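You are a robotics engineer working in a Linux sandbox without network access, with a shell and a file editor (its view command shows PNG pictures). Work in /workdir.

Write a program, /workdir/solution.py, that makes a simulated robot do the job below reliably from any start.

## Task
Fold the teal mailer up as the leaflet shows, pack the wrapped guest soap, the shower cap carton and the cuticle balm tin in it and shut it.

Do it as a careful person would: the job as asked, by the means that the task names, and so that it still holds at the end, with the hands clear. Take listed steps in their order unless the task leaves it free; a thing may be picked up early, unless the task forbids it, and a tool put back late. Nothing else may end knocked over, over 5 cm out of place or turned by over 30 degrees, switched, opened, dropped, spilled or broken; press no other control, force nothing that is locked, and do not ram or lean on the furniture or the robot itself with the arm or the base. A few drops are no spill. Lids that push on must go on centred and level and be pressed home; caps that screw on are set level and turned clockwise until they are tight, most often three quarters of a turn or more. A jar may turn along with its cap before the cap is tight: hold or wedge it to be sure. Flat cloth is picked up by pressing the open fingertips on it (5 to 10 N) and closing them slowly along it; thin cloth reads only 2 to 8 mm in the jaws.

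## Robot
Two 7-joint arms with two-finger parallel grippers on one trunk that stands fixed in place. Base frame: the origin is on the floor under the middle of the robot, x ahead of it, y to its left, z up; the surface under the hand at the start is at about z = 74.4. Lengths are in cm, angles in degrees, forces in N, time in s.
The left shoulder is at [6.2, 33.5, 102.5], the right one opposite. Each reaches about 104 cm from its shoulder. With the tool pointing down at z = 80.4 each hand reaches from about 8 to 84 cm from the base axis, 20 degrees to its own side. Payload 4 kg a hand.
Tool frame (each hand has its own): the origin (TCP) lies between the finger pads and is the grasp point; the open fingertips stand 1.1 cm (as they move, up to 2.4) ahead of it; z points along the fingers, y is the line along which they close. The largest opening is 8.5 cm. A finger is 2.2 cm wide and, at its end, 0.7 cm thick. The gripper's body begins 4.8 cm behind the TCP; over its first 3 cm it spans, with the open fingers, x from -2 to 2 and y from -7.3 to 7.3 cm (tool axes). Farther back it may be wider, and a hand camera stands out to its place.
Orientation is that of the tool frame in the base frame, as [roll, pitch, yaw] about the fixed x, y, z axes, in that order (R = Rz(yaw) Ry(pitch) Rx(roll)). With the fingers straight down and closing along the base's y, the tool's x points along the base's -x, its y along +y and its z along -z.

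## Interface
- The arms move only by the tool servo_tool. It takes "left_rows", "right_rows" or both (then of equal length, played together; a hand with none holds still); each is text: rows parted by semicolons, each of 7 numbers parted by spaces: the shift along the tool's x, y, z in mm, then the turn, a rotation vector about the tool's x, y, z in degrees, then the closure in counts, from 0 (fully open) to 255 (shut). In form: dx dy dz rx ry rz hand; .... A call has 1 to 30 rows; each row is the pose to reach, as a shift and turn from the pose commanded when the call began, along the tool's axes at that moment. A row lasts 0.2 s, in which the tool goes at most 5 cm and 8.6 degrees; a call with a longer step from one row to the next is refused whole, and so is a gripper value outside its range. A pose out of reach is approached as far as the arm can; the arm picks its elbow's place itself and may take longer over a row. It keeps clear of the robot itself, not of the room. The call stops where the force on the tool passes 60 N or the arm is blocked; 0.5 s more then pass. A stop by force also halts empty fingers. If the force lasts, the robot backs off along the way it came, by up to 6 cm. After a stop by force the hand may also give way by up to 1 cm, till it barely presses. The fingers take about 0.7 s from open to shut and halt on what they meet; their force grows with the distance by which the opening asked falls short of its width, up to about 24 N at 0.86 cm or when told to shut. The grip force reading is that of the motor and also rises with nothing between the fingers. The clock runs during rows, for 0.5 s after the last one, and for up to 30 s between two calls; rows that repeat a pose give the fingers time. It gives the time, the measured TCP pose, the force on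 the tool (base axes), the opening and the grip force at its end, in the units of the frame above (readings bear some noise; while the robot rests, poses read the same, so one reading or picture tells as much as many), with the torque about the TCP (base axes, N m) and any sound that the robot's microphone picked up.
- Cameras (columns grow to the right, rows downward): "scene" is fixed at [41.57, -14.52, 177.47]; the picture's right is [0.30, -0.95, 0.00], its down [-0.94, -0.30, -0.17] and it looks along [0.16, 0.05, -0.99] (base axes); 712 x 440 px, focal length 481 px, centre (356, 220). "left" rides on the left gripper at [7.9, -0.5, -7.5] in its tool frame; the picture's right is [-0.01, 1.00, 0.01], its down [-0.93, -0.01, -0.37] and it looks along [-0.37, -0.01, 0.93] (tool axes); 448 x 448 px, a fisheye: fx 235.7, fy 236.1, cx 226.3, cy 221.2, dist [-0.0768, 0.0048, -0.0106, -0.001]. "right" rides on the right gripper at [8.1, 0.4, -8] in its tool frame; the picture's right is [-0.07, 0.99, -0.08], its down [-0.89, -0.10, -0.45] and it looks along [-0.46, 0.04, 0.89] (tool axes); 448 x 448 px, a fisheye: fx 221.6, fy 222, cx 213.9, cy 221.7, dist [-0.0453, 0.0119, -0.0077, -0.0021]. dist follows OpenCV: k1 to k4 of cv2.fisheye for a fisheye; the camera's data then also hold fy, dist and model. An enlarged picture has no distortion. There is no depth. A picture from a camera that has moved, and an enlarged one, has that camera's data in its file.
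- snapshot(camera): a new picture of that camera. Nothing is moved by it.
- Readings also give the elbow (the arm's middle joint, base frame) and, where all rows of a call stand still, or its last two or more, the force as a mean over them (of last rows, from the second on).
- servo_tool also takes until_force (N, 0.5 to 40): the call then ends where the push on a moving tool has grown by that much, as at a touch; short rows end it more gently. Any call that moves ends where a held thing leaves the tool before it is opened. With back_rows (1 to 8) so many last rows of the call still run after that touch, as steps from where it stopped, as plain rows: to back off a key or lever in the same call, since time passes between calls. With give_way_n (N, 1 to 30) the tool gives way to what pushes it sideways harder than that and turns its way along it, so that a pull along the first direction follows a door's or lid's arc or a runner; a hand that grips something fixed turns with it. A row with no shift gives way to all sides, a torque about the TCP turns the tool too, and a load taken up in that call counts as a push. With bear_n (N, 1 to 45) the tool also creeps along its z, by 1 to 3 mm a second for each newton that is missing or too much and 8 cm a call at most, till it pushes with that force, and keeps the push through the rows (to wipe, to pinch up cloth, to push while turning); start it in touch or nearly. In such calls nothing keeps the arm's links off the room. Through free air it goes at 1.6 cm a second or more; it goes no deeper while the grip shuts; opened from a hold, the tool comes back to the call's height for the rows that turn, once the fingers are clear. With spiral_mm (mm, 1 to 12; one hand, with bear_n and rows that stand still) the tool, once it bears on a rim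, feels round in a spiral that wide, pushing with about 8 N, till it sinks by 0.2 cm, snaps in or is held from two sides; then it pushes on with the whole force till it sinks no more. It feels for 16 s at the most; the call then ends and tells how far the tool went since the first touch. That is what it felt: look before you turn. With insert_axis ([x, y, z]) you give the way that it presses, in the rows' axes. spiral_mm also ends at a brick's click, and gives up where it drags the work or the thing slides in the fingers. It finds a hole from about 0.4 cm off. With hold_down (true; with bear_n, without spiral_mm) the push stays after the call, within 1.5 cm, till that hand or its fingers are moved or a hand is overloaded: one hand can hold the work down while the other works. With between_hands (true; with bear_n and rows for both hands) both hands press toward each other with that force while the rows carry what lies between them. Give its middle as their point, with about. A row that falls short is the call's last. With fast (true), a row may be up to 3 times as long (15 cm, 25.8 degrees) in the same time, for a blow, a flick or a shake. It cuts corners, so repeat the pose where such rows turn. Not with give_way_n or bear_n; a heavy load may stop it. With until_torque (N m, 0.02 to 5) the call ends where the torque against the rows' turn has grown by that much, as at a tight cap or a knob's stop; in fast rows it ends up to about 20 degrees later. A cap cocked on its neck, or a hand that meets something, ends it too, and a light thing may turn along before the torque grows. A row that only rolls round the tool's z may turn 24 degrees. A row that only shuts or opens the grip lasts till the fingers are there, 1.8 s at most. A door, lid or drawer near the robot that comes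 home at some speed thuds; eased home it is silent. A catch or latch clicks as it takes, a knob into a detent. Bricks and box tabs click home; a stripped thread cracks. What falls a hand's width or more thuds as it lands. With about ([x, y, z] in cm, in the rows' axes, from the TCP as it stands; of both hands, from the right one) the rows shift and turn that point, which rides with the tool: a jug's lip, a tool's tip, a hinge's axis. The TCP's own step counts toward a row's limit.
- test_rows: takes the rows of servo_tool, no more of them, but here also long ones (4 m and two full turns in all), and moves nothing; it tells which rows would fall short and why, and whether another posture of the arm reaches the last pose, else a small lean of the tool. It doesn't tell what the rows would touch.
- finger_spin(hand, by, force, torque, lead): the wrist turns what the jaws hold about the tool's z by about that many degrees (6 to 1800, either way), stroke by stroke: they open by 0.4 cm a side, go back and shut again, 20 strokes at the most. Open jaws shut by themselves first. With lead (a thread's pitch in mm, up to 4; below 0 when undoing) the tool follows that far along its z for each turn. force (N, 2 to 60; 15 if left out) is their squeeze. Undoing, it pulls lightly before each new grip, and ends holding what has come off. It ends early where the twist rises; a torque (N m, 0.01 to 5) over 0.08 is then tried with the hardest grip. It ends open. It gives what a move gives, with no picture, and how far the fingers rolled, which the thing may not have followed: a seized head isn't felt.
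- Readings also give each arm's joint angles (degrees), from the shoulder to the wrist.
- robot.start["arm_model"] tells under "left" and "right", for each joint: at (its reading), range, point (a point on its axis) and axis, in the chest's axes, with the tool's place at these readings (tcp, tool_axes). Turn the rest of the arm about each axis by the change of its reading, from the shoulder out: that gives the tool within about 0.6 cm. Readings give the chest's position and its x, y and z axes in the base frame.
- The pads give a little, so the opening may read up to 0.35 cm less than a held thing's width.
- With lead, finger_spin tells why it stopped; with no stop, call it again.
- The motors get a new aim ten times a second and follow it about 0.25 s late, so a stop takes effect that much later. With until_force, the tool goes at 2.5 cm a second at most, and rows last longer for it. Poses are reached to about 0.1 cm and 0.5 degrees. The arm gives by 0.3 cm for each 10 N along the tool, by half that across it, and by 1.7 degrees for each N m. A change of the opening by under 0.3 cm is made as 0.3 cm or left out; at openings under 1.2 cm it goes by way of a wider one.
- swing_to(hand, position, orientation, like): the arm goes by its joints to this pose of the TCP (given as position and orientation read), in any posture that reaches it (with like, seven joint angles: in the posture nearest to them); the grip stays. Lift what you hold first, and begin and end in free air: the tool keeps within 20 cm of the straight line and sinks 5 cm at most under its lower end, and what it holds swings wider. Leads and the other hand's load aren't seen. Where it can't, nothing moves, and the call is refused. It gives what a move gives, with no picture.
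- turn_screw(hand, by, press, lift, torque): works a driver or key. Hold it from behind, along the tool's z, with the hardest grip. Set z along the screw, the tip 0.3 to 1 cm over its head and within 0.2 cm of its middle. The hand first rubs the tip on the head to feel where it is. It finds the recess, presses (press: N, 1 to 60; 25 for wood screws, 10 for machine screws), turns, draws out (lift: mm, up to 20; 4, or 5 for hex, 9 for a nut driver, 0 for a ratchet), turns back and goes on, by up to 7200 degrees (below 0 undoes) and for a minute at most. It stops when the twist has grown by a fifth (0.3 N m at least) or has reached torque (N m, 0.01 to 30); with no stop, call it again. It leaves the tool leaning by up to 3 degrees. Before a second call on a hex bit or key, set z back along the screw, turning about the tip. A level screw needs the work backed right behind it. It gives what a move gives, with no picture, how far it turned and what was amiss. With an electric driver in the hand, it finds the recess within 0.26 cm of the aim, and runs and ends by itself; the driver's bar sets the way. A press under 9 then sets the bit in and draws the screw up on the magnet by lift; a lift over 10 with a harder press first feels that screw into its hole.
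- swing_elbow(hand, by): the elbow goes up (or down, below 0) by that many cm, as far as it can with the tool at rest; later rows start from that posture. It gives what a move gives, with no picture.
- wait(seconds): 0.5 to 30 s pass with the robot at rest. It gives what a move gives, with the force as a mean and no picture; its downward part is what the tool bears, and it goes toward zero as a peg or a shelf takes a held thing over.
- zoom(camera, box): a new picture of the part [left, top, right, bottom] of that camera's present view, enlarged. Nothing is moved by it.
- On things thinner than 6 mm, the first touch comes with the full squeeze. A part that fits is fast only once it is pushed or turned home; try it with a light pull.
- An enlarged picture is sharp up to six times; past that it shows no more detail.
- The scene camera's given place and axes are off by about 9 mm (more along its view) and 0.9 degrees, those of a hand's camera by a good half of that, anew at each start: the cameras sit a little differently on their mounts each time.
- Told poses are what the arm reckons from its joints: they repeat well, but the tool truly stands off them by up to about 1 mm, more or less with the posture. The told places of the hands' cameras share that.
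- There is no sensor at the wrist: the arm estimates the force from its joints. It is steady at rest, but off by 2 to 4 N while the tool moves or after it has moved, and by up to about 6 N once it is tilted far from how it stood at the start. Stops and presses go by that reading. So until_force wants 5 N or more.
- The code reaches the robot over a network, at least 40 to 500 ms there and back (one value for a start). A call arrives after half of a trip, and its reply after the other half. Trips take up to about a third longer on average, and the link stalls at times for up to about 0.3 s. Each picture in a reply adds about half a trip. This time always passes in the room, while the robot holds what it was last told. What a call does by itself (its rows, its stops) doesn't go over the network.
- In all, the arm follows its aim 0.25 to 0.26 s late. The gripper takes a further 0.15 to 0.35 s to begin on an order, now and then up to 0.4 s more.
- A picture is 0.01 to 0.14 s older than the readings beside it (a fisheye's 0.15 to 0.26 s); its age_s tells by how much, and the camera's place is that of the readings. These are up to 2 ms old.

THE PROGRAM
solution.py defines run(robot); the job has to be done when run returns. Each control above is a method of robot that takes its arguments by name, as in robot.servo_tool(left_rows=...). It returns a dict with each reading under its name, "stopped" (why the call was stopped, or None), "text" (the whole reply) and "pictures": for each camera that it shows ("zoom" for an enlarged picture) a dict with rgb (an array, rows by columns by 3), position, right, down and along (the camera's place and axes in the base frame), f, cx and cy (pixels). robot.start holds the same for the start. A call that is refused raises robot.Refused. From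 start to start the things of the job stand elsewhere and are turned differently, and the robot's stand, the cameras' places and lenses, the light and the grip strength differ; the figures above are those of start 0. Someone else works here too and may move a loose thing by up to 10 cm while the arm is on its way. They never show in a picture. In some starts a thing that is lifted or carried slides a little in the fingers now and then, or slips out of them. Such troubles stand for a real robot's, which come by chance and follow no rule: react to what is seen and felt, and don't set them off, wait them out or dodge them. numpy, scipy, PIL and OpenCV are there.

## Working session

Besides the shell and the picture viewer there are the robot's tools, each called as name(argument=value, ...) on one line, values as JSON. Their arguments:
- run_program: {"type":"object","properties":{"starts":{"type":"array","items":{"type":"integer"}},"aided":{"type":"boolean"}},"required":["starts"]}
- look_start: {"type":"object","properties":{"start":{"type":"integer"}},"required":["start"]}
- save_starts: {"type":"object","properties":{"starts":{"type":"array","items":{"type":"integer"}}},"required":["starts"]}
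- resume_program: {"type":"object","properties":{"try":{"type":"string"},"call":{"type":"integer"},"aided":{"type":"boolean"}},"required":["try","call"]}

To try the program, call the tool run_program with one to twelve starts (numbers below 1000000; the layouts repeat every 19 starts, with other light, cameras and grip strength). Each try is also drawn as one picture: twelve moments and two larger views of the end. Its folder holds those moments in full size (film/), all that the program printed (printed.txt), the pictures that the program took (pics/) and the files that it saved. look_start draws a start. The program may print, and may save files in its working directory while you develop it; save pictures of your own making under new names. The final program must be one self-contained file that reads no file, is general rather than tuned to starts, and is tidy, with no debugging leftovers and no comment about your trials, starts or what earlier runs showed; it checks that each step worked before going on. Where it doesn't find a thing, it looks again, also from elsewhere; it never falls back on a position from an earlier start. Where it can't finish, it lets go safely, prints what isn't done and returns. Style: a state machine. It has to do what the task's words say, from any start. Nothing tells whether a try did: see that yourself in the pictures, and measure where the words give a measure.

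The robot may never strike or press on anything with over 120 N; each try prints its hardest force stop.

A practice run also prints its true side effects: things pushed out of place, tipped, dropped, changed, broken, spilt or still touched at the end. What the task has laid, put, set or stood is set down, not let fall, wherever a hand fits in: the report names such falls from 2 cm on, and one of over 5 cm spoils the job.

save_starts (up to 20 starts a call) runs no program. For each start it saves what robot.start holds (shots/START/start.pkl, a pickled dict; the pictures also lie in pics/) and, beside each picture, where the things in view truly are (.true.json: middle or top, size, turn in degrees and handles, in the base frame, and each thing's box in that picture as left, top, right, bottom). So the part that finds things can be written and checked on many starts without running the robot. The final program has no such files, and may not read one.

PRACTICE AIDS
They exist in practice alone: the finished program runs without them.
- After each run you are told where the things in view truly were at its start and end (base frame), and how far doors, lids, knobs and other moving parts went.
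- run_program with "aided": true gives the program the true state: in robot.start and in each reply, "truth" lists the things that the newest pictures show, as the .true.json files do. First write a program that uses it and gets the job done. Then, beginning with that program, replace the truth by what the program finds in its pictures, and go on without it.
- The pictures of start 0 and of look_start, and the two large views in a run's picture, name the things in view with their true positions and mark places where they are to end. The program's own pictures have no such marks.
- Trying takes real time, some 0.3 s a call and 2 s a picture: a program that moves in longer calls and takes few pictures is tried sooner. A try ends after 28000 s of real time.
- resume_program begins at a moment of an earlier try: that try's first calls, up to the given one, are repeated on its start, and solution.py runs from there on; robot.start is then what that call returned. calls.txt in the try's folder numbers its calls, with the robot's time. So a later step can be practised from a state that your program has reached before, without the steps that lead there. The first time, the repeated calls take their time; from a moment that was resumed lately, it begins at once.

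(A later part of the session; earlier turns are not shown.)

```bash
cd /workdir && cat dev/debug.py | head -150; ls runs | tail -20
```

```text
import builtins, pickle, time
np.set_printoptions(precision=1,suppress=True,linewidth=200)
def log(*a):
    with open('log.txt','a') as f: builtins.print(*a,file=f)
TRUTH={}; FRESH=set(); DBG={}; SCENE=MOCK=JOB=None; PICS=True
def dbg_truth(r):
    for t in r.get('truth',[]):
        n=t['name'].replace('teal mailer ',''); TRUTH[n]=t; FRESH.add(n)
def dbg_reply(r):
    FRESH.clear(); dbg_truth(r)
    for l in r['text'].split('\n'):
        if not l.startswith(('left_','right_','t:','chest','left joint','right joint','stops so')): log('  !',l[:230])
def true_frame(z=None):
    m=TRUTH['teal mailer']
    return Frame([*m['centre'][:2],m['foot_top_z'][0] if z is None else z],m['yaw'])
class Counted:
    def __init__(s,robot): s.r=robot; s.n=0; s.start=robot.start; s.Refused=robot.Refused; s.t=0
    def __getattr__(s,k):
        def f(**kw):
            s.n+=1; r=getattr(s.r,k)(**kw); dbg_truth(r); s.t=r.get('t',s.t); return r
        return f
def dbg_begin(robot):
    global SCENE
    r=Counted(robot); dbg_truth(robot.start); DBG['t0']=time.time()
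    SCENE=robot.start.get('pictures',{}).get('scene') or r.snapshot(camera='scene')['pictures']['scene']
    return r
def dbg(job,tag,frame=None,pic=False,joints=False):
    a=job.arms; F=frame or job.box or Frame((0,0,SURFACE),0)
    if pic and job.box and (PICS or 'SETBACK' in tag):
        c=SCENE
        d=job.box.point(0,2,4)-c['position']; k=c['f']/(d@c['along']); x,y=c['cx']+k*(d@c['right']),c['cy']+k*(d@c['down'])
        job.robot.zoom(camera='scene',box=[int(max(0,x-28*k)),int(max(0,y-22*k)),int(min(711,x+28*k)),int(min(439,y+22*k))])
    o='%s #%d t=%.0f'%(tag,job.robot.n,a.reading['t'])
    for h in HANDS: o+=' |%s%s F%s w%.2f'%(h[0],F.local(a.measured(h).tip),np.round(a.force(h)@F.axes).astype(int),a.width(h))+(str(np.round(a.reading[h+'_joint angles']).astype(int)) if joints else '')
    m=TRUTH.get('teal mailer')
    if m: o+=' |M%s %.0f %s '%(F.local(m['centre']),wrap(m['yaw']-F.yaw),m['tilt'])+' '.join('%s=%.0f'%(''.join(x[0] for x in n.split()),t['now']) for n,t in sorted(TRUTH.items()) if 'now' in t and abs(t['now'])>.6 and n in FRESH)
    if tag in('set down','pushed','shut'): o+=' '.join(' %s%s %.0f'%(i.name[:3],F.local(TRUTH[i.name]['centre']),wrap(TRUTH[i.name]['yaw']-F.yaw-90,0,180)) for i in ITEMS if i.name in FRESH and norm(F.local(TRUTH[i.name]['centre']))<14)
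    log(' '.join(o.split()))
def dbg_fit(job,views,box,shape,creases):
    m=TRUTH.get('teal mailer')
    o='fit #%d t=%.0f r=%.0f %s %.1f match %.2f'%(job.robot.n,job.robot.t,time.time()-DBG['t0'],box.origin,box.yaw,match(views,box,shape))+''.join(' %s=%.0f'%(c,shape[c]) for c in creases)
    if m: o+=' |M%s %.1f '%(box.local(m['centre']),wrap(m['yaw']-box.yaw))+' '.join('%s=%.0f'%(''.join(x[0] for x in n.split()),t['now']) for n,t in sorted(TRUTH.items()) if 'now' in t and abs(t['now'])>.6 and n in FRESH)
    log(' '.join(o.split()))
def dbg_item(item,found):
    t=TRUTH.get(item.name)
    log('  item',item.name[:7],'none %.2f'%DBG['score'] if found is None else '%s %.0f score %.2f'%(found.origin[:2],found.yaw,DBG['score'])+(' err %s %.0f'%((found.origin-t['centre'])[:2],wrap(found.yaw-t['yaw'],0,180)) if t else ''))
def dbg_state(job,name):
    log('==',name,'#%d'%job.robot.n)
    if not MOCK:
        fr=lambda f:f and (list(f.origin),f.yaw)
        d={k:v for k,v in vars(job).items() if k not in('robot','arms','eyes','box','table','packed','shifted')}
        d.update(state=name,box=fr(job.box),table=fr(job.table),packed=[i.name for i in job.packed],height=job.eyes.height,mounts=job.eyes.mounts,empty=job.arms.empty,preload=job.arms.preload,aim={h:(p.tip,p.axes,p.width) for h,p in job.arms.aim.items()})
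        DBG.setdefault('states',{})[job.robot.n]=pickle.dumps(d); pickle.dump(DBG['states'],open('states.pkl','wb'))
def restore(robot,blob,aims=True):
    global JOB
    robot=dbg_begin(robot); j=JOB=Job(robot); d=pickle.loads(blob); fr=lambda f:f and Frame(*f)
    j.eyes.height,j.eyes.mounts,j.arms.empty,j.arms.preload=(d.pop(k) for k in('height','mounts','empty','preload')); aim=d.pop('aim')
    if aims: j.arms.aim={h:Pose(*p) for h,p in aim.items()}
    d.update(box=fr(d['box']),table=fr(d['table']),packed=[i for i in ITEMS if i.name in d['packed']]); st=d.pop('state'); vars(j).update(d); j.survey=getattr(j,st,None)
    return j
def handzoom(j,cam,p,r):
    v=View(cam,j.robot.snapshot(camera=cam)['pictures'][cam],j.eyes.height); x,y=v.project(p); k=r/v.pixel_size(p)
    try: j.robot.zoom(camera=cam,box=[int(max(0,x-k)),int(max(0,y-k)),int(min(447 if cam!='scene' else 711,x+k)),int(min(439,y+k))])
    except Exception as e: log('zoom',e)
042_start2
042_start3
042_start5
042_start8
043_start17
044_start17
045_start0
045_start10
045_start4
045_start5
045_start6
045_start8
046_start8
047_start8
048_start1
048_start11
048_start12
048_start6
048_start7
048_start9
```

```bash
cd /workdir && grep -n "== end_bracing" -A 16 runs/048_start12/log.txt | cut -c1-260; echo; for r in 045_start0 045_start4 045_start5 045_start10 048_start1 048_start6 048_start7 048_start9; do echo $r; grep "== end_bracing" -A 12 runs/$r/log.txt | grep -E "^(under|raised|fit|rolled)" | sed 's/.*|M/M/' | cut -c1-200; done; cat dev/P; ls runs/048_start12/pics | grep -v json | sed -n 60,100p
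```

```text
84:== end_bracing #207
85-fit #212 t=373 r=732 [51.2 0.3 74.2] -89.8 match 0.74 |M[ 0.3 -0. 0.2] -0.2 bw=90 fw=91 lbe=88 lfe=89 llw=4 low=6 l=1 rwt=88
86-== bend_side_up #215
87-under #217 t=386 |l[17.3 -0.6 6.2] F[-1 1 -1] w0.00 |r[-5.6 -5.8 5.1] F[0 1 5] w0.20 |M[-1.1 0.1 4. ] 0 21 bw=91 fw=90 lfe=87 low=6 rbe=90 rfe=90 riw=92 row=90 rwt=88
88-raised #218 t=389 |l[10.4 -0.7 9.3] F[ 1 0 -3] w0.00 |r[-4.4 -5.7 3.5] F[-4 1 8] w0.20 |M[-0.5 0.2 1.1] -1 5 fw=90 lbe=89 lfe=89 liw=-6 llw=63 low=87 lwt=-4 rfe=90 riw=92 row=90 rwt=87
89-fit #225 t=398 r=804 [51.5 -0.5 74.2] -88.7 match 0.62 left outer=40 |M[-0.1 -0.4 0.3] -1.3 bw=87 fw=90 lbe=88 lfe=88 low=39 l=-3 rbe=90 rfe=90 riw=92 row=90 rwt=87
90-== roll_side_in #225
91-raised #226 t=404 |l[10.2 -0.6 9.2] F[ 1 1 -1] w0.00 |r[-3.8 -5.5 3.4] F[-1 0 4] w0.20 |M[0.1 0.1 0.4] 0 1 fw=90 lbe=90 lfe=90 liw=-1 llw=83 low=90 rbe=90 riw=92 row=90 rwt=87
92-rolled #227 t=410 |l[ 8.9 -0.5 3.3] F[-2 0 3] w1.64 |r[-3.7 -5.5 3.3] F[0 2 2] w0.20 |M[0.2 0.1 0.2] 0 0 fw=90 lbe=90 lfe=90 liw=58 llw=80 low=90 lwt=103 rbe=90 riw=92 row=90 rwt=87
93-closed #229 t=414 |l[9.4 1.6 1.5] F[ 0 -2 10] w0.65 |r[-3.7 -5.5 3.3] F[-1 3 3] w0.20 |M[0.1 0.1 0.2] 0 0 fw=90 lbe=90 lfe=90 liw=94 llw=69 low=90 lwt=86 rbe=90 riw=92 row=90 rwt=87
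94-  ! heard: click, click
95-side #231 t=422 |l[21.9 -3. 11.9] F[-2 2 0] w3.47 |r[-3.7 -5.5 3.3] F[-1 1 0] w0.20 |M[0.1 0.1 0.2] 0 0 bw=89 fw=90 lfe=90 liw=92 lwt=88 rbe=90 riw=92 row=90 rwt=87
96-== pack #233
97-fit #241 t=435 r=914 [47.2 -0.3 74.2] -90.1 match 0.86 |M[ 0.1 -0.1 0.2] 0.1 lbe=90 liw=92 llw=70 low=90 lwt=88 rbe=90 riw=92 row=90 rwt=87
98-  item wrapped none 0.10
99-  item shower  none 0.10
100-  item cuticle none 0.10

045_start0
045_start4
045_start5
045_start10
048_start1
M[-0. -0.2 0.2] -0.3 bw=89 fw=90 lbe=88 lfe=83 llw=2 low=5 l=1 rwt=87
M[-0.8 0.1 4.1] 0 22 bw=90 fw=90 lfe=80 low=4 rbe=90 rfe=90 riw=93 row=90 rwt=87
M[-0. 0.2 0.6] 0 3 fw=88 lbe=89 lfe=89 liw=5 llw=1 low=87 lwt=5 rfe=90 riw=93 row=90 rwt=87
M[-0.4 -0.2 0.3] -0.0 bw=90 fw=90 lbe=88 lfe=89 low=39 rbe=90 rfe=90 riw=93 row=90 rwt=87
M[0.4 0.2 0.3] 0 1 fw=90 lbe=90 lfe=90 liw=3 llw=1 low=90 lwt=4 rbe=90 riw=93 row=90 rwt=87
M[0.3 0.1 0.2] -1 0 fw=90 lbe=90 lfe=90 liw=53 llw=1 low=90 lwt=104 rbe=90 riw=93 row=90 rwt=87
048_start6
M[ 0.1 -0. 0.1] 0.1 bw=87 fw=89 lbe=88 lfe=78 llw=2 low=4 l=1 riw=92 rwt=88
M[-0.9 -0. 3.8] 0 20 bw=88 fw=90 lbe=88 lfe=78 low=4 rbe=90 rfe=90 riw=92 row=90 rwt=88
M[-0.3 0.1 0.3] 0 1 fw=87 lbe=89 lfe=89 liw=6 low=84 lwt=6 rbe=90 rfe=90 riw=92 row=90 rwt=88
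M[-0. -0.2 0.1] -1.2 bw=88 fw=90 lbe=88 lfe=86 low=38 rbe=90 rfe=90 riw=92 row=90 rwt=88
M[0. 0.1 0.1] 0 0 fw=90 lbe=89 lfe=90 liw=3 low=89 lwt=3 rbe=90 riw=92 row=90 rwt=88
M[0. 0.2 0.1] 0 0 fw=90 lbe=90 lfe=90 liw=54 low=90 lwt=103 rbe=90 riw=92 row=90 rwt=88
048_start7
M[ 0.1 -0.3 0.2] -0.7 bw=88 fw=90 lbe=88 lfe=85 llw=1 low=5 lwt=1 l=1 riw=93 rwt=86
M[-0.9 0.1 4. ] 0 21 bw=88 fw=90 lfe=80 low=4 lwt=1 rbe=90 rfe=90 riw=93 row=90 rwt=86
M[-0.2 0.1 0.5] 0 3 fw=88 lbe=89 lfe=89 liw=5 llw=1 low=86 lwt=6 rfe=90 riw=93 row=90 rwt=86
M[ 0.1 -0.5 0.2] -1.4 bw=88 fw=89 lbe=88 lfe=87 low=39 l=1 rbe=90 rfe=90 riw=93 row=90 rwt=86
M[-0.1 0.2 0.2] 0 0 fw=89 lbe=89 lfe=89 liw=2 llw=1 low=88 lwt=3 rbe=90 riw=93 row=90 rwt=86
M[-0.1 0.1 0.2] 0 0 fw=89 lbe=90 lfe=90 liw=59 llw=1 low=89 lwt=101 rbe=90 riw=93 row=90 rwt=86
048_start9
M[-0. -0. 0.1] -0.5 bw=86 fw=88 liw=92 lwt=88 l=1 rbe=89 rfe=79 rlw=2 row=4
M[-0.8 0. 3.8] 0 20 bw=88 fw=90 lbe=90 lfe=90 liw=92 low=90 lwt=88 rbe=89 rfe=79 row=4
M[-0.1 0. 0.3] 0 2 fw=87 lbe=90 lfe=90 liw=92 low=90 lwt=88 rbe=89 rfe=89 riw=5 rlw=1 row=87 rwt=5
M[-0.1 -0.2 0.2] 1.5 bw=88 fw=90 lbe=90 lfe=90 liw=92 low=90 lwt=88 l=1 rbe=89 rfe=88 row=40
M[-0.2 0. 0.2] 0 0 fw=90 lbe=90 liw=92 low=90 lwt=88 rbe=89 rfe=89 riw=2 rlw=1 row=88 rwt=3
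M[-0.2 0. 0.1] 0 0 fw=90 lbe=90 liw=92 low=90 lwt=88 rbe=90 rfe=90 riw=58 rlw=1 row=90 rwt=102
#!/usr/bin/env python3
"""P run pattern [slice] : montage"""
import sys,glob,cv2,re,os,numpy as np
run=sorted(glob.glob('/workdir/runs/'+sys.argv[1]) or glob.glob('/workdir/runs/'+sys.argv[1]+'*'))[-1]
f=[x for x in sorted(glob.glob(run+'/pics/*.png')) if re.search(sys.argv[2],x.split('/')[-1])]
if len(sys.argv)>3: f=eval('f['+sys.argv[3]+']')
a=[cv2.imread(x) for x in f]; H=int(os.environ.get('H',360))
a=[cv2.resize(x,(x.shape[1]*H//x.shape[0],H),interpolation=cv2.INTER_AREA) for x in a]
for x,n in zip(a,f): cv2.putText(x,n.split('/')[-1],(3,15),0,.5,(0,0,255),1)
rows=[[]]
for x in a:
    if sum(y.shape[1] for y in rows[-1])+x.shape[1]>1440: rows.append([])
    rows[-1].append(x)
rows=[np.hstack(r) for r in rows]; W=max(r.shape[1] for r in rows)
cv2.imwrite('/workdir/dev/v.png',np.vstack([np.pad(r,((0,0),(0,W-r.shape[1]),(0,0))) for r in rows]))
283_scene.png
284_left.png
285_right.png
288_right.png
291_right.png
299_scene.png
300_left.png
301_right.png
315_scene.png
316_left.png
317_right.png
320_right.png
324_scene.png
325_left.png
326_right.png
329_left.png
332_left.png
340_scene.png
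341_left.png
342_right.png
356_scene.png
357_left.png
358_right.png
361_right.png
365_scene.png
366_left.png
367_right.png
370_right.png
373_right.png
381_scene.png
382_left.png
383_right.png
393_scene.png
394_left.png
395_right.png
398_right.png
402_scene.png
403_left.png
404_right.png
411_scene.png
412_left.png
```

```bash
cd /workdir && H=448 dev/P 048_start12 '^2(1[0-2]|2[3-5])_' && sed -n 1,84p runs/048_start12/log.txt | grep -E "^(==|under|raised|rolled|side|held)" | sed 's/|l.*|M/M/' | cut -c1-200
```

```text
Traceback (most recent call last):
  File "/workdir/dev/P", line 14, in <module>
    rows=[np.hstack(r) for r in rows]; W=max(r.shape[1] for r in rows)
          ~~~~~~~~~^^^
ValueError: need at least one array to concatenate
```

View /workdir/dev/v.png

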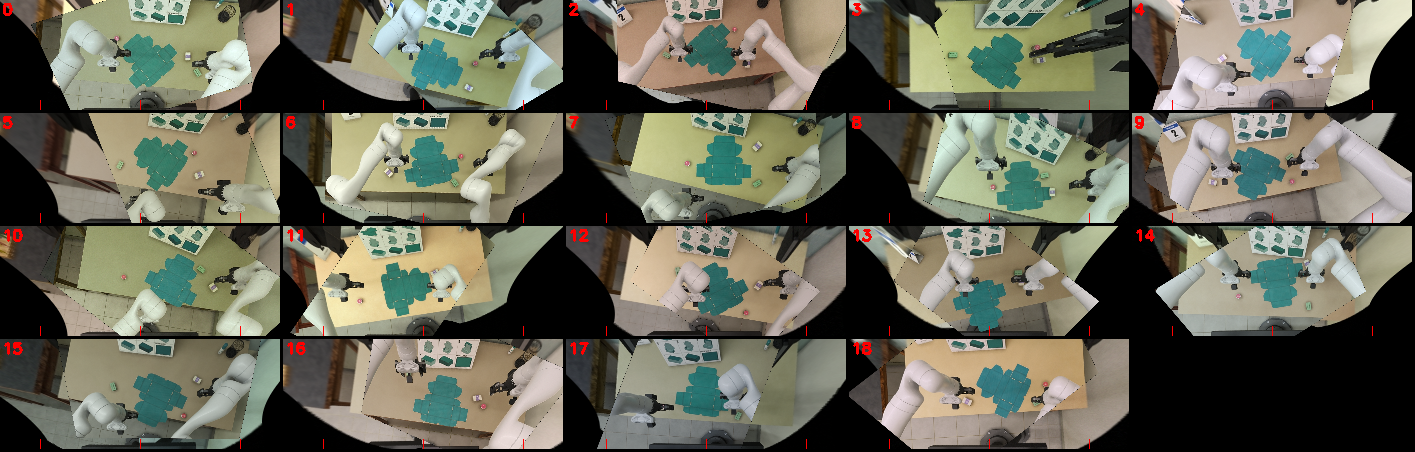

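```bash
cd /workdir && ls runs/048_start12/pics | grep -v json | head -30 | tr '\n' ' '; ls runs/048_start12 runs/048_start12/film; sed -n 1,84p runs/048_start12/log.txt | grep -E "^(==|under|raised|rolled|side|held)" | sed 's/|l.*|M/M/' | cut -c1-200; cat dev/R
```

```text
000_left.png 000_right.png 000_scene.png 007_scene.png 008_left.png 009_right.png 012_left.png 013_right.png 018_left.png 019_right.png 036_scene.png 037_left.png 038_right.png 042_right.png 045_right.png 062_scene.png 063_left.png 064_right.png 067_right.png 071_right.png 087_scene.png 088_left.png 089_right.png 093_left.png 096_left.png 111_scene.png 112_left.png 113_right.png 115_scene.png 116_left.png runs/048_start12:
calls.txt
film
film.png
log.txt
pics
printed.txt
solution.py
states.pkl

runs/048_start12/film:
00_0s.png
01_47s.png
02_89s.png
03_137s.png
04_192s.png
05_271s.png
06_337s.png
07_422s.png
08_494s.png
09_563s.png
10_625s.png
11_708s.png
== survey #0
== make_room #24
== make_room #45
== make_room #66
== make_room #87
== slide_to_edge #93
== slide_to_edge #109
== raise_front_wall #113
== raise_back_wall #122
== turn_ears_in #149
== turn_ears_in #164
== bend_side_up #175
under #177 t=306 M[-0.6 -0.1 3.5] 0 20 fw=70 lbe=88 lfe=88 low=20 rbe=88 rfe=87 riw=1 row=3 rwt=1
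raised #178 t=309 M[ 0. -0.1 0.2] 0 0 fw=70 lbe=88 lfe=88 low=6 rbe=88 rfe=88 riw=5 row=87 rwt=6
== stand_walls_up #189
held #192 t=336 M[-0.3 0.1 0.3] 0 0 fw=90 lbe=88 lfe=89 llw=2 low=6 rbe=88 rfe=87 row=39 rwt=1
== roll_side_in #197
raised #198 t=345 M[0.3 0.1 0.2] 0 0 lbe=88 lfe=88 llw=2 low=6 rbe=90 rfe=90 riw=4 row=90 rwt=4
rolled #199 t=352 M[0.1 0.2 0.2] 0 0 lbe=88 lfe=90 llw=2 low=6 rbe=90 rfe=90 riw=56 row=90 rwt=103
side #207 t=366 M[0.1 0.2 0.2] 1 0 bw=90 fw=91 lbe=88 lfe=89 llw=4 low=6 l=1
== end_bracing #207
#!/usr/bin/env python3
"""R run call exp.py : build with the saved job state of that run embedded as BLOB"""
import sys,glob,pickle,os
os.system('/workdir/dev/B '+sys.argv[3]); S=pickle.load(open(glob.glob('/workdir/runs/%s*/states.pkl'%sys.argv[1])[0],'rb'))
open('/workdir/solution.py','a').write('\nBLOB=%r\n'%S[int(sys.argv[2])])
```

```bash
cd /workdir && ls runs/048_start12/pics | grep -v json | sed -n 30,62p | tr '\n' ' '; sed -n 205,228p runs/048_start12/calls.txt | cut -c1-120
```

```text
116_left.png 117_right.png 129_scene.png 130_left.png 131_right.png 133_scene.png 134_left.png 135_right.png 152_scene.png 153_left.png 154_right.png 171_scene.png 172_right.png 188_scene.png 189_left.png 204_scene.png 205_right.png 215_scene.png 216_right.png 226_scene.png 227_left.png 228_right.png 244_scene.png 245_right.png 258_scene.png 259_left.png 274_scene.png 275_left.png 276_right.png 279_right.png 283_scene.png 284_left.png 285_right.png 205 361.5 s servo_tool
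206 362.5 s servo_tool
207 366.5 s servo_tool
208 368.6 s servo_tool
209 372.3 s swing_to
210 373.3 s wait
211 373.4 s snapshot
212 373.5 s snapshot
213 378.1 s servo_tool
214 379.9 s servo_tool
215 380.9 s servo_tool
216 385.2 s servo_tool
217 386.1 s servo_tool
218 388.7 s servo_tool
219 390.8 s servo_tool
220 391.8 s servo_tool
221 393.4 s servo_tool
222 396.9 s swing_to
223 398.1 s wait
224 398.1 s snapshot
225 398.2 s snapshot
226 403.6 s servo_tool
227 410.3 s servo_tool
228 412.2 s servo_tool
```

```bash
cd /workdir && H=440 dev/P 048_start12 '^2(4[45]|5[89])_'
```

```text
(no output)
```

View /workdir/dev/v.png

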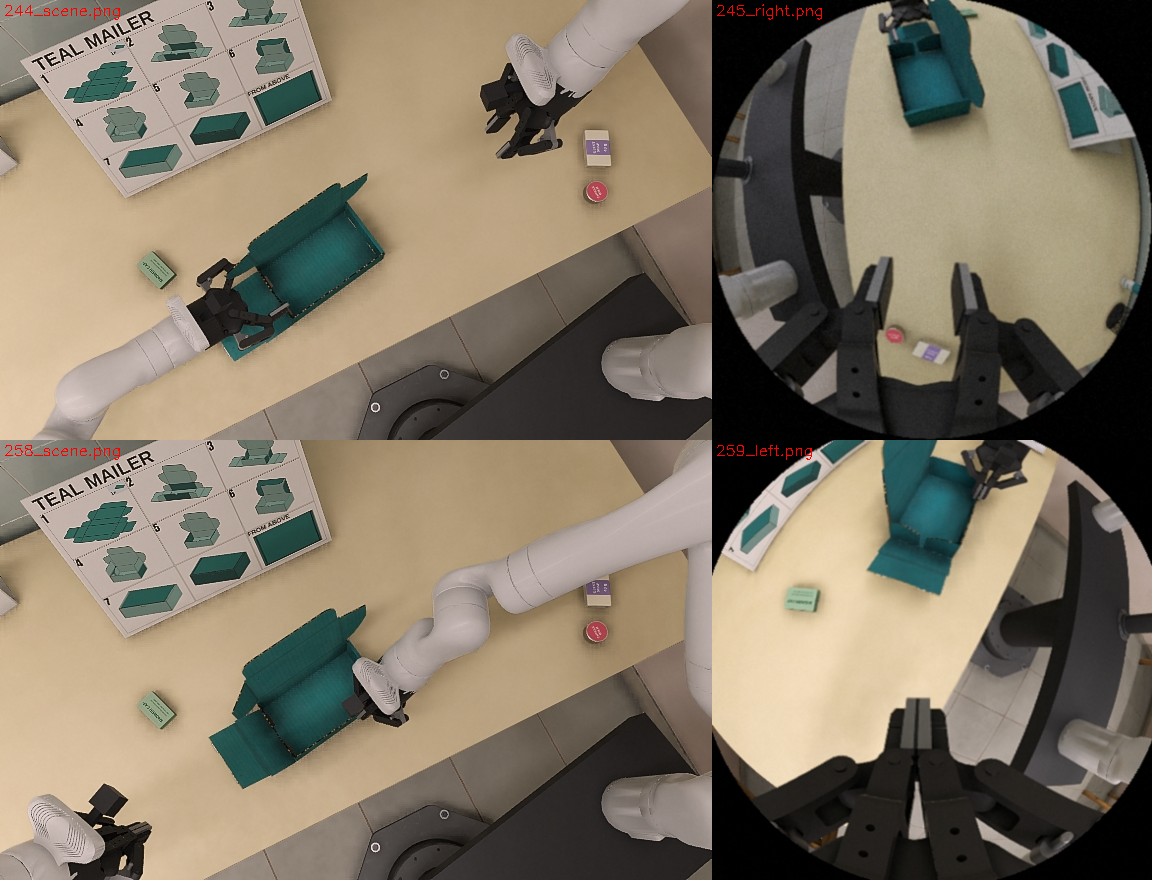

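```bash
cd /workdir && grep -n "class Arm" -A 48 dev/mock.py | cut -c1-260; grep -n "def reach" -A 22 dev/mock.py | cut -c1-260; grep -n "EDGES=" dev/mock.py | cut -c1-400; cat dev/M dev/MA dev/MS
```

```text
22:class Arm:
23-    def __init__(s,m,c):
24-        s.q0=np.radians(m['at']); s.q=s.q0.copy(); s.lim=np.radians(m['range']); s.P=np.array(m['point'])+c; s.A=np.array(m['axis']); s.t=np.array(m['tcp'])+c; s.R=Rot.from_matrix(np.array(m['tool_axes']).T).as_matrix()
25-    def fk(s,q):
26-        R=np.eye(3); t=np.zeros(3); P=[];A=[]
27-        for i in range(7):
28-            P.append(R@s.P[i]+t); A.append(R@s.A[i]); Ri=cv2.Rodrigues(s.A[i]*(q[i]-s.q0[i]))[0]; t=t+R@(s.P[i]-Ri@s.P[i]); R=R@Ri
29-        return R@s.t+t,R@s.R,np.array(P),np.array(A)
30-    def ik(s,p,R,n=8,like=None):
31-        for i in range(n):
32-            t,Q,P,A=s.fk(s.q); e=np.r_[(p-t)/30,cv2.Rodrigues(R@Q.T)[0].ravel()]; J=np.vstack([np.cross(A,t-P).T/30,A.T])
33-            if like is None and abs(e).max()<2e-4: break
34-            for _ in range(2):
35-                Ji=J.T@np.linalg.inv(J@J.T+1e-4*np.eye(6)); d=Ji@e
36-                out=(s.q+d<s.lim[:,0])|(s.q+d>s.lim[:,1])
37-                if not out.any() or like is not None: break
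38-                J=J*~(out&(np.minimum(s.q-s.lim[:,0],s.lim[:,1]-s.q)<1e-3))
39-            if like is not None and i<n-4: d+=.5*(np.eye(7)-Ji@J)@(like-s.q)
40-            s.q=np.clip(s.q+d*min(1,.15/max(abs(d).max(),1e-9)),*s.lim.T)
41-        t,Q,s.pts,_=s.fk(s.q); s.line=np.vstack([np.linspace(a,b,8) for a,b in((s.pts[1],s.pts[3]),(s.pts[3],s.pts[5]),(s.pts[5],t-Q[:,2]*18))])
42-        return np.linalg.norm(p-t)+30*np.linalg.norm(cv2.Rodrigues(R@Q.T)[0])
43-class Mock:
44-    Refused=Refused
45-    def __init__(s,layout=17,k=1.,hard=.3,frac=.55,mu=1.,muc=.4,box=None,sets={},items=True,physics=True,quiet=False,seed=0):
46-        s.seed=seed+layout*10; s.shots=[]
47-        st=pickle.load(open(f'/workdir/shots/{layout}/start.pkl','rb')); s.st=st; s.frac=frac; s.hard=hard; s.quiet=quiet
48-        th={t['name']:t for c in('left','right','scene') for t in json.load(open(f'/workdir/shots/{layout}/pics/000_{c}.true.json'))['things']}
49-        M=th['teal mailer']; s.T=T=M['foot_top_z'][0]; s.edge=ex,ea=EDGES[layout]; bx,by,byaw=box or (*M['centre'][:2],M['yaw'])
50-        f=lambda *a:' '.join('%.5f'%(v/100) for v in a)
51-        def body(n):
52-            par,h,ax,P,L=PAN[n]; lo,hi=np.min(P,0),np.max(P,0)
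53-            shape=f'type="box" pos="{f(*(lo+hi)/2,0)}" size="{f(*(hi-lo)/2,.09)}"' if (len(P)==4 or 'tuck' in n) and 'inner' not in n else f'type="mesh" mesh="{n}"'
54-            j='<freejoint name="box"/>' if par is None else f'<joint name="{n}" pos="{f(*h,0)}" axis="{ax[0]} {ax[1]} 0" stiffness="{k*.0095*L}" damping="{2e-4*L}" armature="2e-5" frictionloss="{1e-4*L}" range="-170 {100 if "top" in n else 172}"/>'
55-            return f'<body name="{n}" '+(f'pos="{f(bx,by,T+.1)}" euler="0 0 {byaw}"' if par is None else '')+f'>{j}<geom name="{n}" {shape} density="230" friction="{muc}" rgba=".1 .6 .6 1"/>'+''.join(body(c) for c in PAN if PAN[c][0]==n)+'</body>'
56-        X='<mujoco><option timestep="0.001" integrator="implicitfast" cone="elliptic" impratio="10"><flag midphase="disable" multiccd="enable"/></option><default><geom solref=".003 1" solimp=".98 .999 .0005"/></default><asset>'
57-        for n,v in PAN.items(): X+=f'<mesh name="{n}" vertex="'+' '.join(f(a,b,z) for a,b in v[3] for z in(-.09,.09))+'"/>'
58-        c,sn=math.cos(math.radians(ea)),math.sin(math.radians(ea))
59-        X+=f'</asset><worldbody><geom name="table" type="box" size=".35 .8 .015" pos="{f(ex+35*c,35*sn,T-1.5)}" euler="0 0 {ea}" friction=".4" rgba=".7 .7 .5 1"/>'+body('base')
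60-        s.items={}
61-        for n in ('wrapped guest soap','shower cap carton','cuticle balm tin') if items else ():
62-            t=s.items[n]=th[n]; X+=f'<body name="{n}" pos="{f(*t["centre"])}" euler="0 0 {t["yaw"]}"><freejoint/><geom name="{n}" type="{"cylinder" if "tin" in n else "box"}" size="{f(*np.array(t["size"])[1 if "tin" in n else 0:]/2)}" mass=".03" friction=".
63-        E=A=''
64-        for h in 'lr':
65-            X+=f'<body name="m{h}" mocap="true" pos="0 0 2"/><body name="{h}" pos="0 0 2" gravcomp="1"><freejoint name="{h}"/><inertial pos="0 0 0" mass="1" diaginertia=".02 .02 .02"/>'
66-            ct='contype="2" conaffinity="5"' if h=='l' else 'contype="4" conaffinity="3"'
67-            G=lambda n,ty,sz,p,e='0 0 0',fr=.6:f'<geom name="{h}.{n}" type="{ty}" size="{f(*sz)}" pos="{f(*p)}" euler="{e}" {ct} friction="{fr}" rgba=".35 .35 .35 1"/>'
68-            X+=G('palm','box',(1.6,3.8,2),(0,0,-6.9))+G('body','cylinder',(3.75,2.3),(0,0,-10.8))+G('wrist','cylinder',(4.4,10),(0,0,-23))+G('cam','box',(1.4,1.4,1.4),(8.7,0,-9),'0 -25 0')+G('stalk','box',(2.3,.6,.4),(5.7,0,-10.5),'0 -25 0')+G('module','box
69-            for i,sg in enumerate((1,-1)):
70-                X+=G(f'link{i}','box',(1.95,.6,2.6),(0,sg*5,-5),'10 0 0')+G(f'inlink{i}','box',(1.95,.6,3.2),(0,sg*2,-5),'10 0 0')
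121:    def reach(s,h,p,R):
122-        a=s.arm[h]; q0=a.q.copy(); e=a.ik(p,R.as_matrix(),14); s.track.append((h,'row',p,R)); mg=np.degrees(np.minimum(a.q-a.lim[:,0],a.lim[:,1]-a.q))
123-        def W(k,v): s.warn[h[0]+':'+k]=max(s.warn.get(h[0]+':'+k,-999),round(float(v),1))
124-        if e>.3: W('SHORT',e)
125-        if abs(a.q-q0).max()>.8: W('spin',math.degrees(abs(a.q-q0).max()))
126-        if all(hasattr(b,'line') for b in s.arm.values()):
127-            gap=np.linalg.norm(s.arm['left'].line[:,None]-s.arm['right'].line,axis=2).min()
128-            if gap<14: W('armgap',14-gap)
129-        if a.line[:,2].min()<s.T+7: W('low',s.T+7-a.line[:,2].min())
130-        for i in np.where(mg<[4,4,4,3,4,4,10])[0]: W('j%d'%(i+1),abs(math.degrees(a.q[i])))
131-        for x in np.linspace(p,a.pts[5],5):
132-            if x[0]<21 and abs(x[1])<43 and 80<x[2]<95: W('beam',21-x[0])
133-        ex,ea=s.edge
134-        for x in list(np.linspace(p,a.pts[5],4)):
135-            v=(x[0]-ex)*math.cos(math.radians(ea))+x[1]*math.sin(math.radians(ea))+4.5-42-.25*(x[2]-s.T)
136-            if v>0 and x[2]<s.T+35 and x[0]>68: W('leaflet?',v)
137-    def reply(s,stopped=None):
138-        d=s.d; r={'t':d.time,'stopped':stopped,'text':'t: 0'+s.sound,'pictures':{}}; s.sound=''
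139-        for h in s.arm:
140-            b=d.body(h[0]); r.update({h+'_position':list(b.xpos*100),h+'_orientation':list(Rot.from_quat(np.roll(b.xquat,-1)).as_euler('xyz',degrees=True)),h+'_ft_force':list(s.F[h[0]]),h+'_gripper_width':d.joint(h[0]+'y0').qpos[0]*200,h+'_joint angles':li
141-        def T(n,b,**k):
142-            R=d.body(b).xmat.reshape(3,3); return dict(name=n,centre=list(d.body(b).xpos*100),yaw=math.degrees(math.atan2(R[1,0],R[0,0])),tilt=round(math.degrees(math.acos(min(1,R[2,2])))),foot_top_z=[s.T,s.T+.2],**k)
143-        r['truth']=[T('teal mailer','base')]+[T(n,n,size=t['size']) for n,t in s.items.items()]+[dict(name='teal mailer '+n,now=math.degrees(d.qpos[a])) for n,a in zip(s.names,s.adr)]
20:EDGES={0: (35.4, -6), 1: (32.7, -14), 2: (38.1, 8), 3: (29.8, 0), 4: (36.4, 6), 5: (43.4, -10), 6: (38.8, -2), 7: (42.0, -14), 8: (28.0, -13), 9: (37.9, 11), 10: (45.4, -10), 11: (34.2, 9), 12: (32.2, -10), 13: (31.8, 11), 14: (28.3, -2), 15: (43.0, -11), 16: (35.1, -8), 17: (36.3, -4), 18: (42.4, 4)}
#!/usr/bin/env python3
"""M exp.py [kwargs for Mock] : builds the experiment and runs it on the offline replica"""
import sys,glob,os,traceback; os.environ['OMP_NUM_THREADS']=os.environ['OPENBLAS_NUM_THREADS']='1'; sys.path.insert(0,'/workdir/dev')
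import mock,numpy as np,cv2
src=''.join(open(f).read() for f in sorted(glob.glob(os.environ.get('SRC','/workdir/src')+'/*.py'))+['/workdir/dev/debug.py','/workdir/dev/'+sys.argv[1]])
fn='/tmp/built%d.py'%os.getpid(); open(fn,'w').write(src); G={}; exec(compile(src,fn,'exec'),G)
r=eval('mock.Mock(%s)'%(sys.argv[2] if len(sys.argv)>2 else '')); G['MOCK']=r
def log(*a):
    t=' '.join(map(str,a)); c='' if t.startswith('  !') else r.report()
    r.track.append((None,t.split('#')[0],0,0))
    if r.quiet==2:
        if 'WARN' in c or 'SETBACK' in t or t.startswith(('shut','aside')): print(t.split('|')[0]+(t[t.index('|M'):] if t.startswith('shut') else ''),c[c.index('WARN'):] if 'WARN' in c else '')
    else: print((t.split('#')[0]+t[t.index('|M'):] if r.quiet and '|M' in t else t)+('  >> '+c if c else ''))
G['log']=log; G['PICS']='N' in os.environ
try: G['run'](r)
except Exception: print(traceback.format_exc(limit=-2)); r.quiet=0; G['dbg'](G['JOB'],'CRASH',pic=True)
if r.frames:
    f=r.frames[-int(os.environ.get('N',4)):]; f+=[f[0]*0]*(len(f)%2); cv2.imwrite('/workdir/dev/v.png',np.vstack([np.hstack(f[i:i+2]) for i in range(0,len(f),2)]))
import pickle; pickle.dump(r.track,open('/tmp/track.pkl','wb'))
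#!/bin/bash
# MA "layouts" "extra kwargs" : replica batch, logs in /tmp/ml
mkdir -p /tmp/ml; rm -f /tmp/ml/*; rm -rf /tmp/srcsnap; cp -r /workdir/src /tmp/srcsnap
echo $1 | tr ' ' '\n' | SRC=/tmp/srcsnap xargs -P 2 -I{} sh -c "nice /workdir/dev/M ${3:-all.py} 'layout={},muc=.27,$2' > /tmp/ml/{}.txt 2>&1"
#!/bin/bash
for f in $(ls /tmp/ml | sort -n); do echo "## $f $(grep -c '^aside.*\[' /tmp/ml/$f) aside $(grep -c '^slid' /tmp/ml/$f) slides"; sed -E "s/'.:swing': 'dev1?[0-9] sink[0-9] [^']*',? ?//g; s/WARN \{\}//" /tmp/ml/$f | grep -E "WARN|SETBACK|Not done|^shut|Error|aside.*None" | sed -E 's/^(shut).*(llw=.*)>>.*/\1 \2/; s/^([^#|]*)[#|].*WARN/\1 WARN/; s/(SETBACK[^#]*)#.*/\1/' | cut -c1-170; done
```

```bash
cd /workdir && cat src/70_lid.py
```

```text
# ------------------------------------------------------------------- the lid

def on_lid(frame, tip, posture, lid, tuck=0.0, wing=0.0):
    """A pose that is given from the hinge of the upright lid, carried along as its creases fold."""
    hinge = vec(0, 5.6, 5.9)
    axis = frame.direction(frame.side, 0, 0)
    pose = frame.pose(hinge + tip, *posture).turned(-Z * wing * frame.side, frame.point(*hinge + X * 8.75))
    return pose.turned(axis * tuck, frame.point(*hinge + Z * 10.97)).turned(axis * lid, frame.point(*hinge))


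def fold_wings(arms, box, slope, wings):
    """Each hand takes a wing and turns it in, and together they lower the wings into the box."""
    def grip(hand, turned=0.0, lowered=0.0):
        return on_lid(box.mirrored(-OUTWARD[hand]), (11.7, 0, 7.1), [180], slope + (45 - slope) * lowered,
                      wing=wings[hand] + (98 - wings[hand]) * turned)

    arms.park(*HANDS, posture=ELBOW_WIDE)
    arms.together({hand: [grip(hand).opened(5).backed(9), grip(hand).opened(5), grip(hand).opened(2.5), *[grip(hand)] * 4]
                   for hand in HANDS})
    dbg(JOB, 'wings taken', box, pic=True)  #D
    if not all(map(arms.holds, HANDS)):
        raise Setback('the fingers missed a wing')
    arms.together({hand: [grip(hand, part, 0.06) for part in np.linspace(0, 1, 15)]
                   + [grip(hand, 1, part) for part in np.linspace(0.12, 1, 7)] for hand in HANDS})
    dbg(JOB, 'wings in', box, pic=True, joints=True)  #D


def leave_wing(arms, box, hand):
    pose, outward = arms.aim[hand].opened(1.5), box.direction(-OUTWARD[hand], 0, 0)
    arms.move(hand, *[pose] * 4, pose.backed(3.5), pose.backed(3.5).shifted(outward * 3), pose.shifted(outward * 8))
    dbg(JOB, 'released', box)  #D


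def tuck_grip(box, hand, slope, tuck=0.0, width=0.0):
    return on_lid(box.mirrored(-OUTWARD[hand]), (5.6, 0, 13.6), (0, 80, 0, width), slope, tuck)


def take_tuck(arms, box, hand, slope, tuck):
    grip = tuck_grip(box, hand, slope, tuck)
    arms.move(hand, box.mirrored(-OUTWARD[hand]).pose((20, -5, 20), 20, 40, 0, 3),
              grip.opened(3.5).backed(7), grip.opened(3.5), *[grip] * 5)
    dbg(JOB, 'tuck taken', box, pic=True)  #D
    if not arms.holds(hand):
        raise Setback('the fingers missed the tuck flap')


def press_rim(arms, box, hand):
    frame = box.mirrored(-OUTWARD[hand])
    rim = frame.pose((10.1, 0, 5.85), 180, 18, 0, 5)
    arms.press({hand: [rim.shifted(frame.direction(8, 0, 5)), rim]}, 12)
    dbg(JOB, 'rim', box)  #D


def crease_tuck(arms, box, hand):
    """The tuck flap is bent back against the lid, which the wings hold in the box."""
    angles = [(54, 0), (62, 0), *[(slope, (70 - slope) * 1.7) for slope in range(70, 41, -4)],
              *[(42, tuck) for tuck in range(55, 96, 8)]]
    arms.move(hand, *[tuck_grip(box, hand, *pair) for pair in angles])
    dbg(JOB, 'tuck bent', box, pic=True, joints=True)  #D
    free = tuck_grip(box, hand, 48, 44, 2.5)
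    arms.move(hand, tuck_grip(box, hand, 44, 75), tuck_grip(box, hand, 46, 60), free.opened(0), *[free] * 4, free.backed(6))
    dbg(JOB, 'tuck free', box, pic=True)  #D


def tuck_in(arms, box, hand):
    """One finger bends the tuck flap under while the other lowers the lid."""
    frame = box.mirrored(-OUTWARD[hand])

    def astride(lid, tuck):
        flap = frame.local(on_lid(frame, (2.5, 0.1, 14.3), [0], lid, tuck).tip)
        span = frame.local(on_lid(frame, (2.5, 0.4, 6.3), [0], lid).tip) - flap
        lean = max(0, bearing(span[1:]))
        return frame.pose(flap + vec(0, cos(lean), sin(lean)) * norm(span) / 2, 0, lean, -90, norm(span))

    arms.move(hand, astride(46, 44).shifted(frame.direction(12, 0, 5)), astride(46, 44).raised(4), astride(46, 44).raised(1))
    arms.move(hand, *[astride(46 + (tuck - 44) / 11, tuck) for tuck in range(44, 121, 4)], step=0.5)
    dbg(JOB, 'tuck under', box, pic=True)  #D
    arms.move(hand, *[astride(lid, min(120, 188 - lid)) for lid in range(54, 71, 2)], step=0.5)
    dbg(JOB, 'tuck in', box, pic=True, joints=True)  #D

    def pressing(lid, lean, width):
        top = frame.local(on_lid(frame, (2.5, 0.3, 6.3), [0], lid).tip)
        return frame.pose(top - vec(0, cos(lean), sin(lean)) * width / 2, 0, lean, -90, width)

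    arms.move(hand, pressing(73, 28, 4.9), pressing(76, 15, 5.2), pressing(79, 0, 5.8), step=0.5)
    dbg(JOB, 'half', box, pic=True)  #D
    arms.move(hand, pressing(81, -12, 6), pressing(86, -14, 6), pressing(92, -14, 6), step=0.5)
    dbg(JOB, 'pressed', box, pic=True)  #D
    arms.move(hand, arms.aim[hand].raised(8))
    dbg(JOB, 'shut', box, pic=True)  #D
```

```bash
cd /workdir/dev && cat ed.py nopic.py && grep -n "def swing_to" -A 22 mock.py | cut -c1-240; grep -n "_joint angles" mock.py | cut -c200-700; nproc
```

```text
def sub(f,a,b):
    f='/workdir/'+f; s=open(f).read(); assert s.count(a)==1,(f,a,s.count(a)); open(f,'w').write(s.replace(a,b))
def span(f,a,b,new):
    f='/workdir/'+f; s=open(f).read(); i=s.index(a); j=s.index(b,i) if b else len(s); open(f,'w').write(s[:i]+new+s[j:])
C,V,S,W,I,L,J=('src/%s.py'%n for n in('10_core','30_vision','40_slide','50_walls','60_items','70_lid','90_job'))
PICS=False
154:    def swing_to(s,hand,position,orientation,like):
155-        s.cmd[hand][:2]=np.array(position),Rot.from_euler('xyz',orientation,degrees=True); a=s.arm[hand]; q0=a.q.copy(); a.q=np.radians(like); e=a.ik(s.cmd[hand][0],s.cmd[hand][1].as_matrix(),60,np.radians(like)); s.swung(hand,q0,a.q); 
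156-    def swung(s,h,q0,q1):
157-        P=np.array([s.arm[h].fk(q)[0] for q in np.linspace(q0,q1,12)]); dev=np.linalg.norm(P[:,None]-np.linspace(P[0],P[-1],20),axis=2).min(1).max(); sink=min(P[0,2],P[-1,2])-P[:,2].min()
158-        if dev>15 or sink>3: s.warn[h[0]+':swing']='dev%.0f sink%.0f %s'%(dev,sink,np.round(np.degrees(q0)).astype(int))
159-    def wait(s,seconds): s.play({},min(seconds,1)); return s.reply()
160-    def zoom(s,**k): s.frames.append(s.views()); return s.reply()
161-    def snapshot(s,camera):
162-        m,d=s.m,s.d; p=dict(s.st['pictures'][camera]); H,W=p['rgb'].shape[:2]; A=np.column_stack([p[k] for k in('right','down','along')]); c=p['position']
163-        if camera!='scene':
164-            R0=Rot.from_euler('xyz',s.st[camera+'_orientation'],degrees=True).as_matrix(); b=d.body(camera[0]); Q=b.xmat.reshape(3,3)@R0.T
165-            A=Q@A; c=b.xpos*100+Q@(c-s.st[camera+'_position']); p.update(position=c,right=A[:,0],down=A[:,1],along=A[:,2],dist=np.zeros(4),fy=p['f'])
166-        e=np.random.RandomState(len(camera)+s.seed).randn(6)*(.5 if camera=='scene' else .28); c=c+A@e[:3]; A=A@Rot.from_rotvec(e[3:],degrees=True).as_matrix()
167-        y,x=np.mgrid[:H,:W]; x=(x-p['cx'])/p['f']; y=(y-p['cy'])/p['f']; r=np.hypot(x,y)+1e-9
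168-        ray=(np.dstack([x,y,x*0+1])/np.hypot(r,1)[...,None] if camera=='scene' else np.dstack([x*np.sin(r)/r,y*np.sin(r)/r,np.cos(r)]))@A.T
169-        def proj(P):
170-            q=(P-c)@A; r=np.hypot(q[:,0],q[:,1])+1e-9; k=1/q[:,2] if camera=='scene' else np.arctan2(r,q[:,2])/r
171-            return np.c_[p['cx']+p['f']*k*q[:,0],p['cy']+p['f']*k*q[:,1]]
172-        t=(s.T-c[2])/np.minimum(ray[...,2],-1e-6); P=c+ray*t[...,None]; ex,ea=s.edge; ea=math.radians(ea); dep=(P[...,0]-ex)*math.cos(ea)+P[...,1]*math.sin(ea)
173-        im=np.zeros((H,W,3),np.uint8)+np.uint8((95,92,85)); im[(dep>0)&(dep<45)&(abs(P[...,1])<66)]=(165,160,115); zb=np.full((H,W),1e9)
174-        def face(V,col):
175-            n=np.cross(V[1]-V[0],V[2]-V[1]); D=np.vstack([np.linspace(a,b,6,endpoint=False) for a,b in zip(V,np.roll(V,-1,0))]); q=proj(D)
176-            x0,y0=np.maximum(q.min(0)-1,0).astype(int); x1,y1=np.minimum(q.max(0)+2,(W,H)).astype(int)
er_width':d.joint(h[0]+'y0').qpos[0]*200,h+'_joint angles':list(np.degrees(s.arm[h].q)),h+'_grip_force':abs(float(d.actuator_force[4*(h=='right')])),h+'_wrist_torque':[0,0,0],h+'_elbow':list(s.arm[h].fk(s.arm[h].q)[2][3])})
2
```

```bash
cd /workdir && grep -n -E "SETBACK|  ! " runs/048_start11/log.txt | cut -c1-330 | head -20; grep -E "^(over|up|wings in|tuck bent|tuck in) " runs/048_start9/log.txt | sed 's/|M.*//' | cut -c1-220
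```

```text
3:  ! stopped in row 14 (left hand): the force on the tool changed by as much as was asked; the commanded pose now lies on the row's line, as far along as the tool got
65:  ! stopped in row 4 (left hand): the held thing left the tool; the commanded pose is now the measured one
93:  ! stopped in row 30 (left hand): the held thing left the tool; the commanded pose is now the measured one
99:  ! heard: click, click
105:  ! the right upper arm leant on something, up to 21 N
106:  ! stopped in row 3 (right hand): the arm was blocked (upper arm on something outside); the commanded pose is now the measured one
107:SETBACK an arm was stopped: stopped in row 3 (right hand): the arm was blocked (upper arm on something outside); the commanded pose is now the measured one #273 t=498 |l[-4.1 -5.6 3.3] F[ 0 -1 1] w0.20[-13 53 -49 112 34 19 40] |r[17.7 1.3 11.6] F[-2 -1 2] w6.44[-57 88 -74 100 15 42 80] |M[-0.1 0. 0.3] 0 1 bw=88 fw=90 lbe=90 
108:  ! the right upper arm leant on something, up to 50 N
109:  ! hardest press of base, trunk or arm so far: 49 N
110:  ! stopped in row 6 (right hand): the arm was blocked (upper arm on something outside); the commanded pose is now the measured one
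111:  ! hardest press of base, trunk or arm so far: 49 N
113:  ! the right upper arm leant on something, up to 111 N
114:  ! hardest press of base, trunk or arm so far: 106 N
115:  ! stopped in row 12 (right hand): the arm was blocked (upper arm on something outside); the commanded pose is now the measured one
116:SETBACK an arm was stopped: stopped in row 12 (right hand): the arm was blocked (upper arm on something outside); the commanded pose is now the measured one #277 t=508 |l[-4.1 -5.7 3.4] F[2 0 5] w0.20[-10 50 -45 116 36 12 38] |r[24.4 -0.8 14.1] F[-2 -1 1] w0.00[-71 68 -66 124 -15 15 34] |M[-0.1 0.1 0.6] 0 4 bw=88 fw=90 lbe=9
117:  ! the right upper arm leant on something, up to 9 N
118:  ! hardest press of base, trunk or arm so far: 106 N
119:  ! hardest press of base, trunk or arm so far: 106 N
120:  ! hardest press of base, trunk or arm so far: 106 N
122:  ! the right upper arm leant on something, up to 308 N
over #145 t=242 |l[1. 3. 0.6] F[-1 -2 26] w7.31[ -6 50 -23 104 -9 39 -60] |r[ 6.7 -13.1 0.6] F[-1 4 2] w0.00[ 5 59 -27 136 46 -34 33] 
up #147 t=249 |l[1. 3. 0.6] F[-1 -2 25] w7.31[ -6 50 -23 104 -9 39 -60] |r[ 7.4 -2.9 3.6] F[2 3 3] w0.00[ 8 57 -38 121 46 -18 21] 
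wings in #410 t=777 |l[-8.5 -1.5 8.8] F[-2 4 3] w0.20[ 28 40 -21 123 115 45 -155] |r[ 8.4 -1.4 8.9] F[1 2 2] w0.20[ 30 40 -19 122 114 44 -156] 
tuck bent #422 t=821 |l[-10. 0.3 5.9] F[ 0 1 10] w5.03[ 7 46 -12 88 -14 43 86] |r[ 5.5 -3.6 12.1] F[-4 0 3] w0.24[-19 78 -17 99 -81 81 128] 
tuck in #428 t=846 |l[-9.9 0.2 5.8] F[1 0 9] w5.03[ 7 46 -12 87 -14 43 86] |r[ 2.4 -2.4 7.4] F[0 0 2] w4.76[ 64 42 34 104 -16 19 -117] 
```

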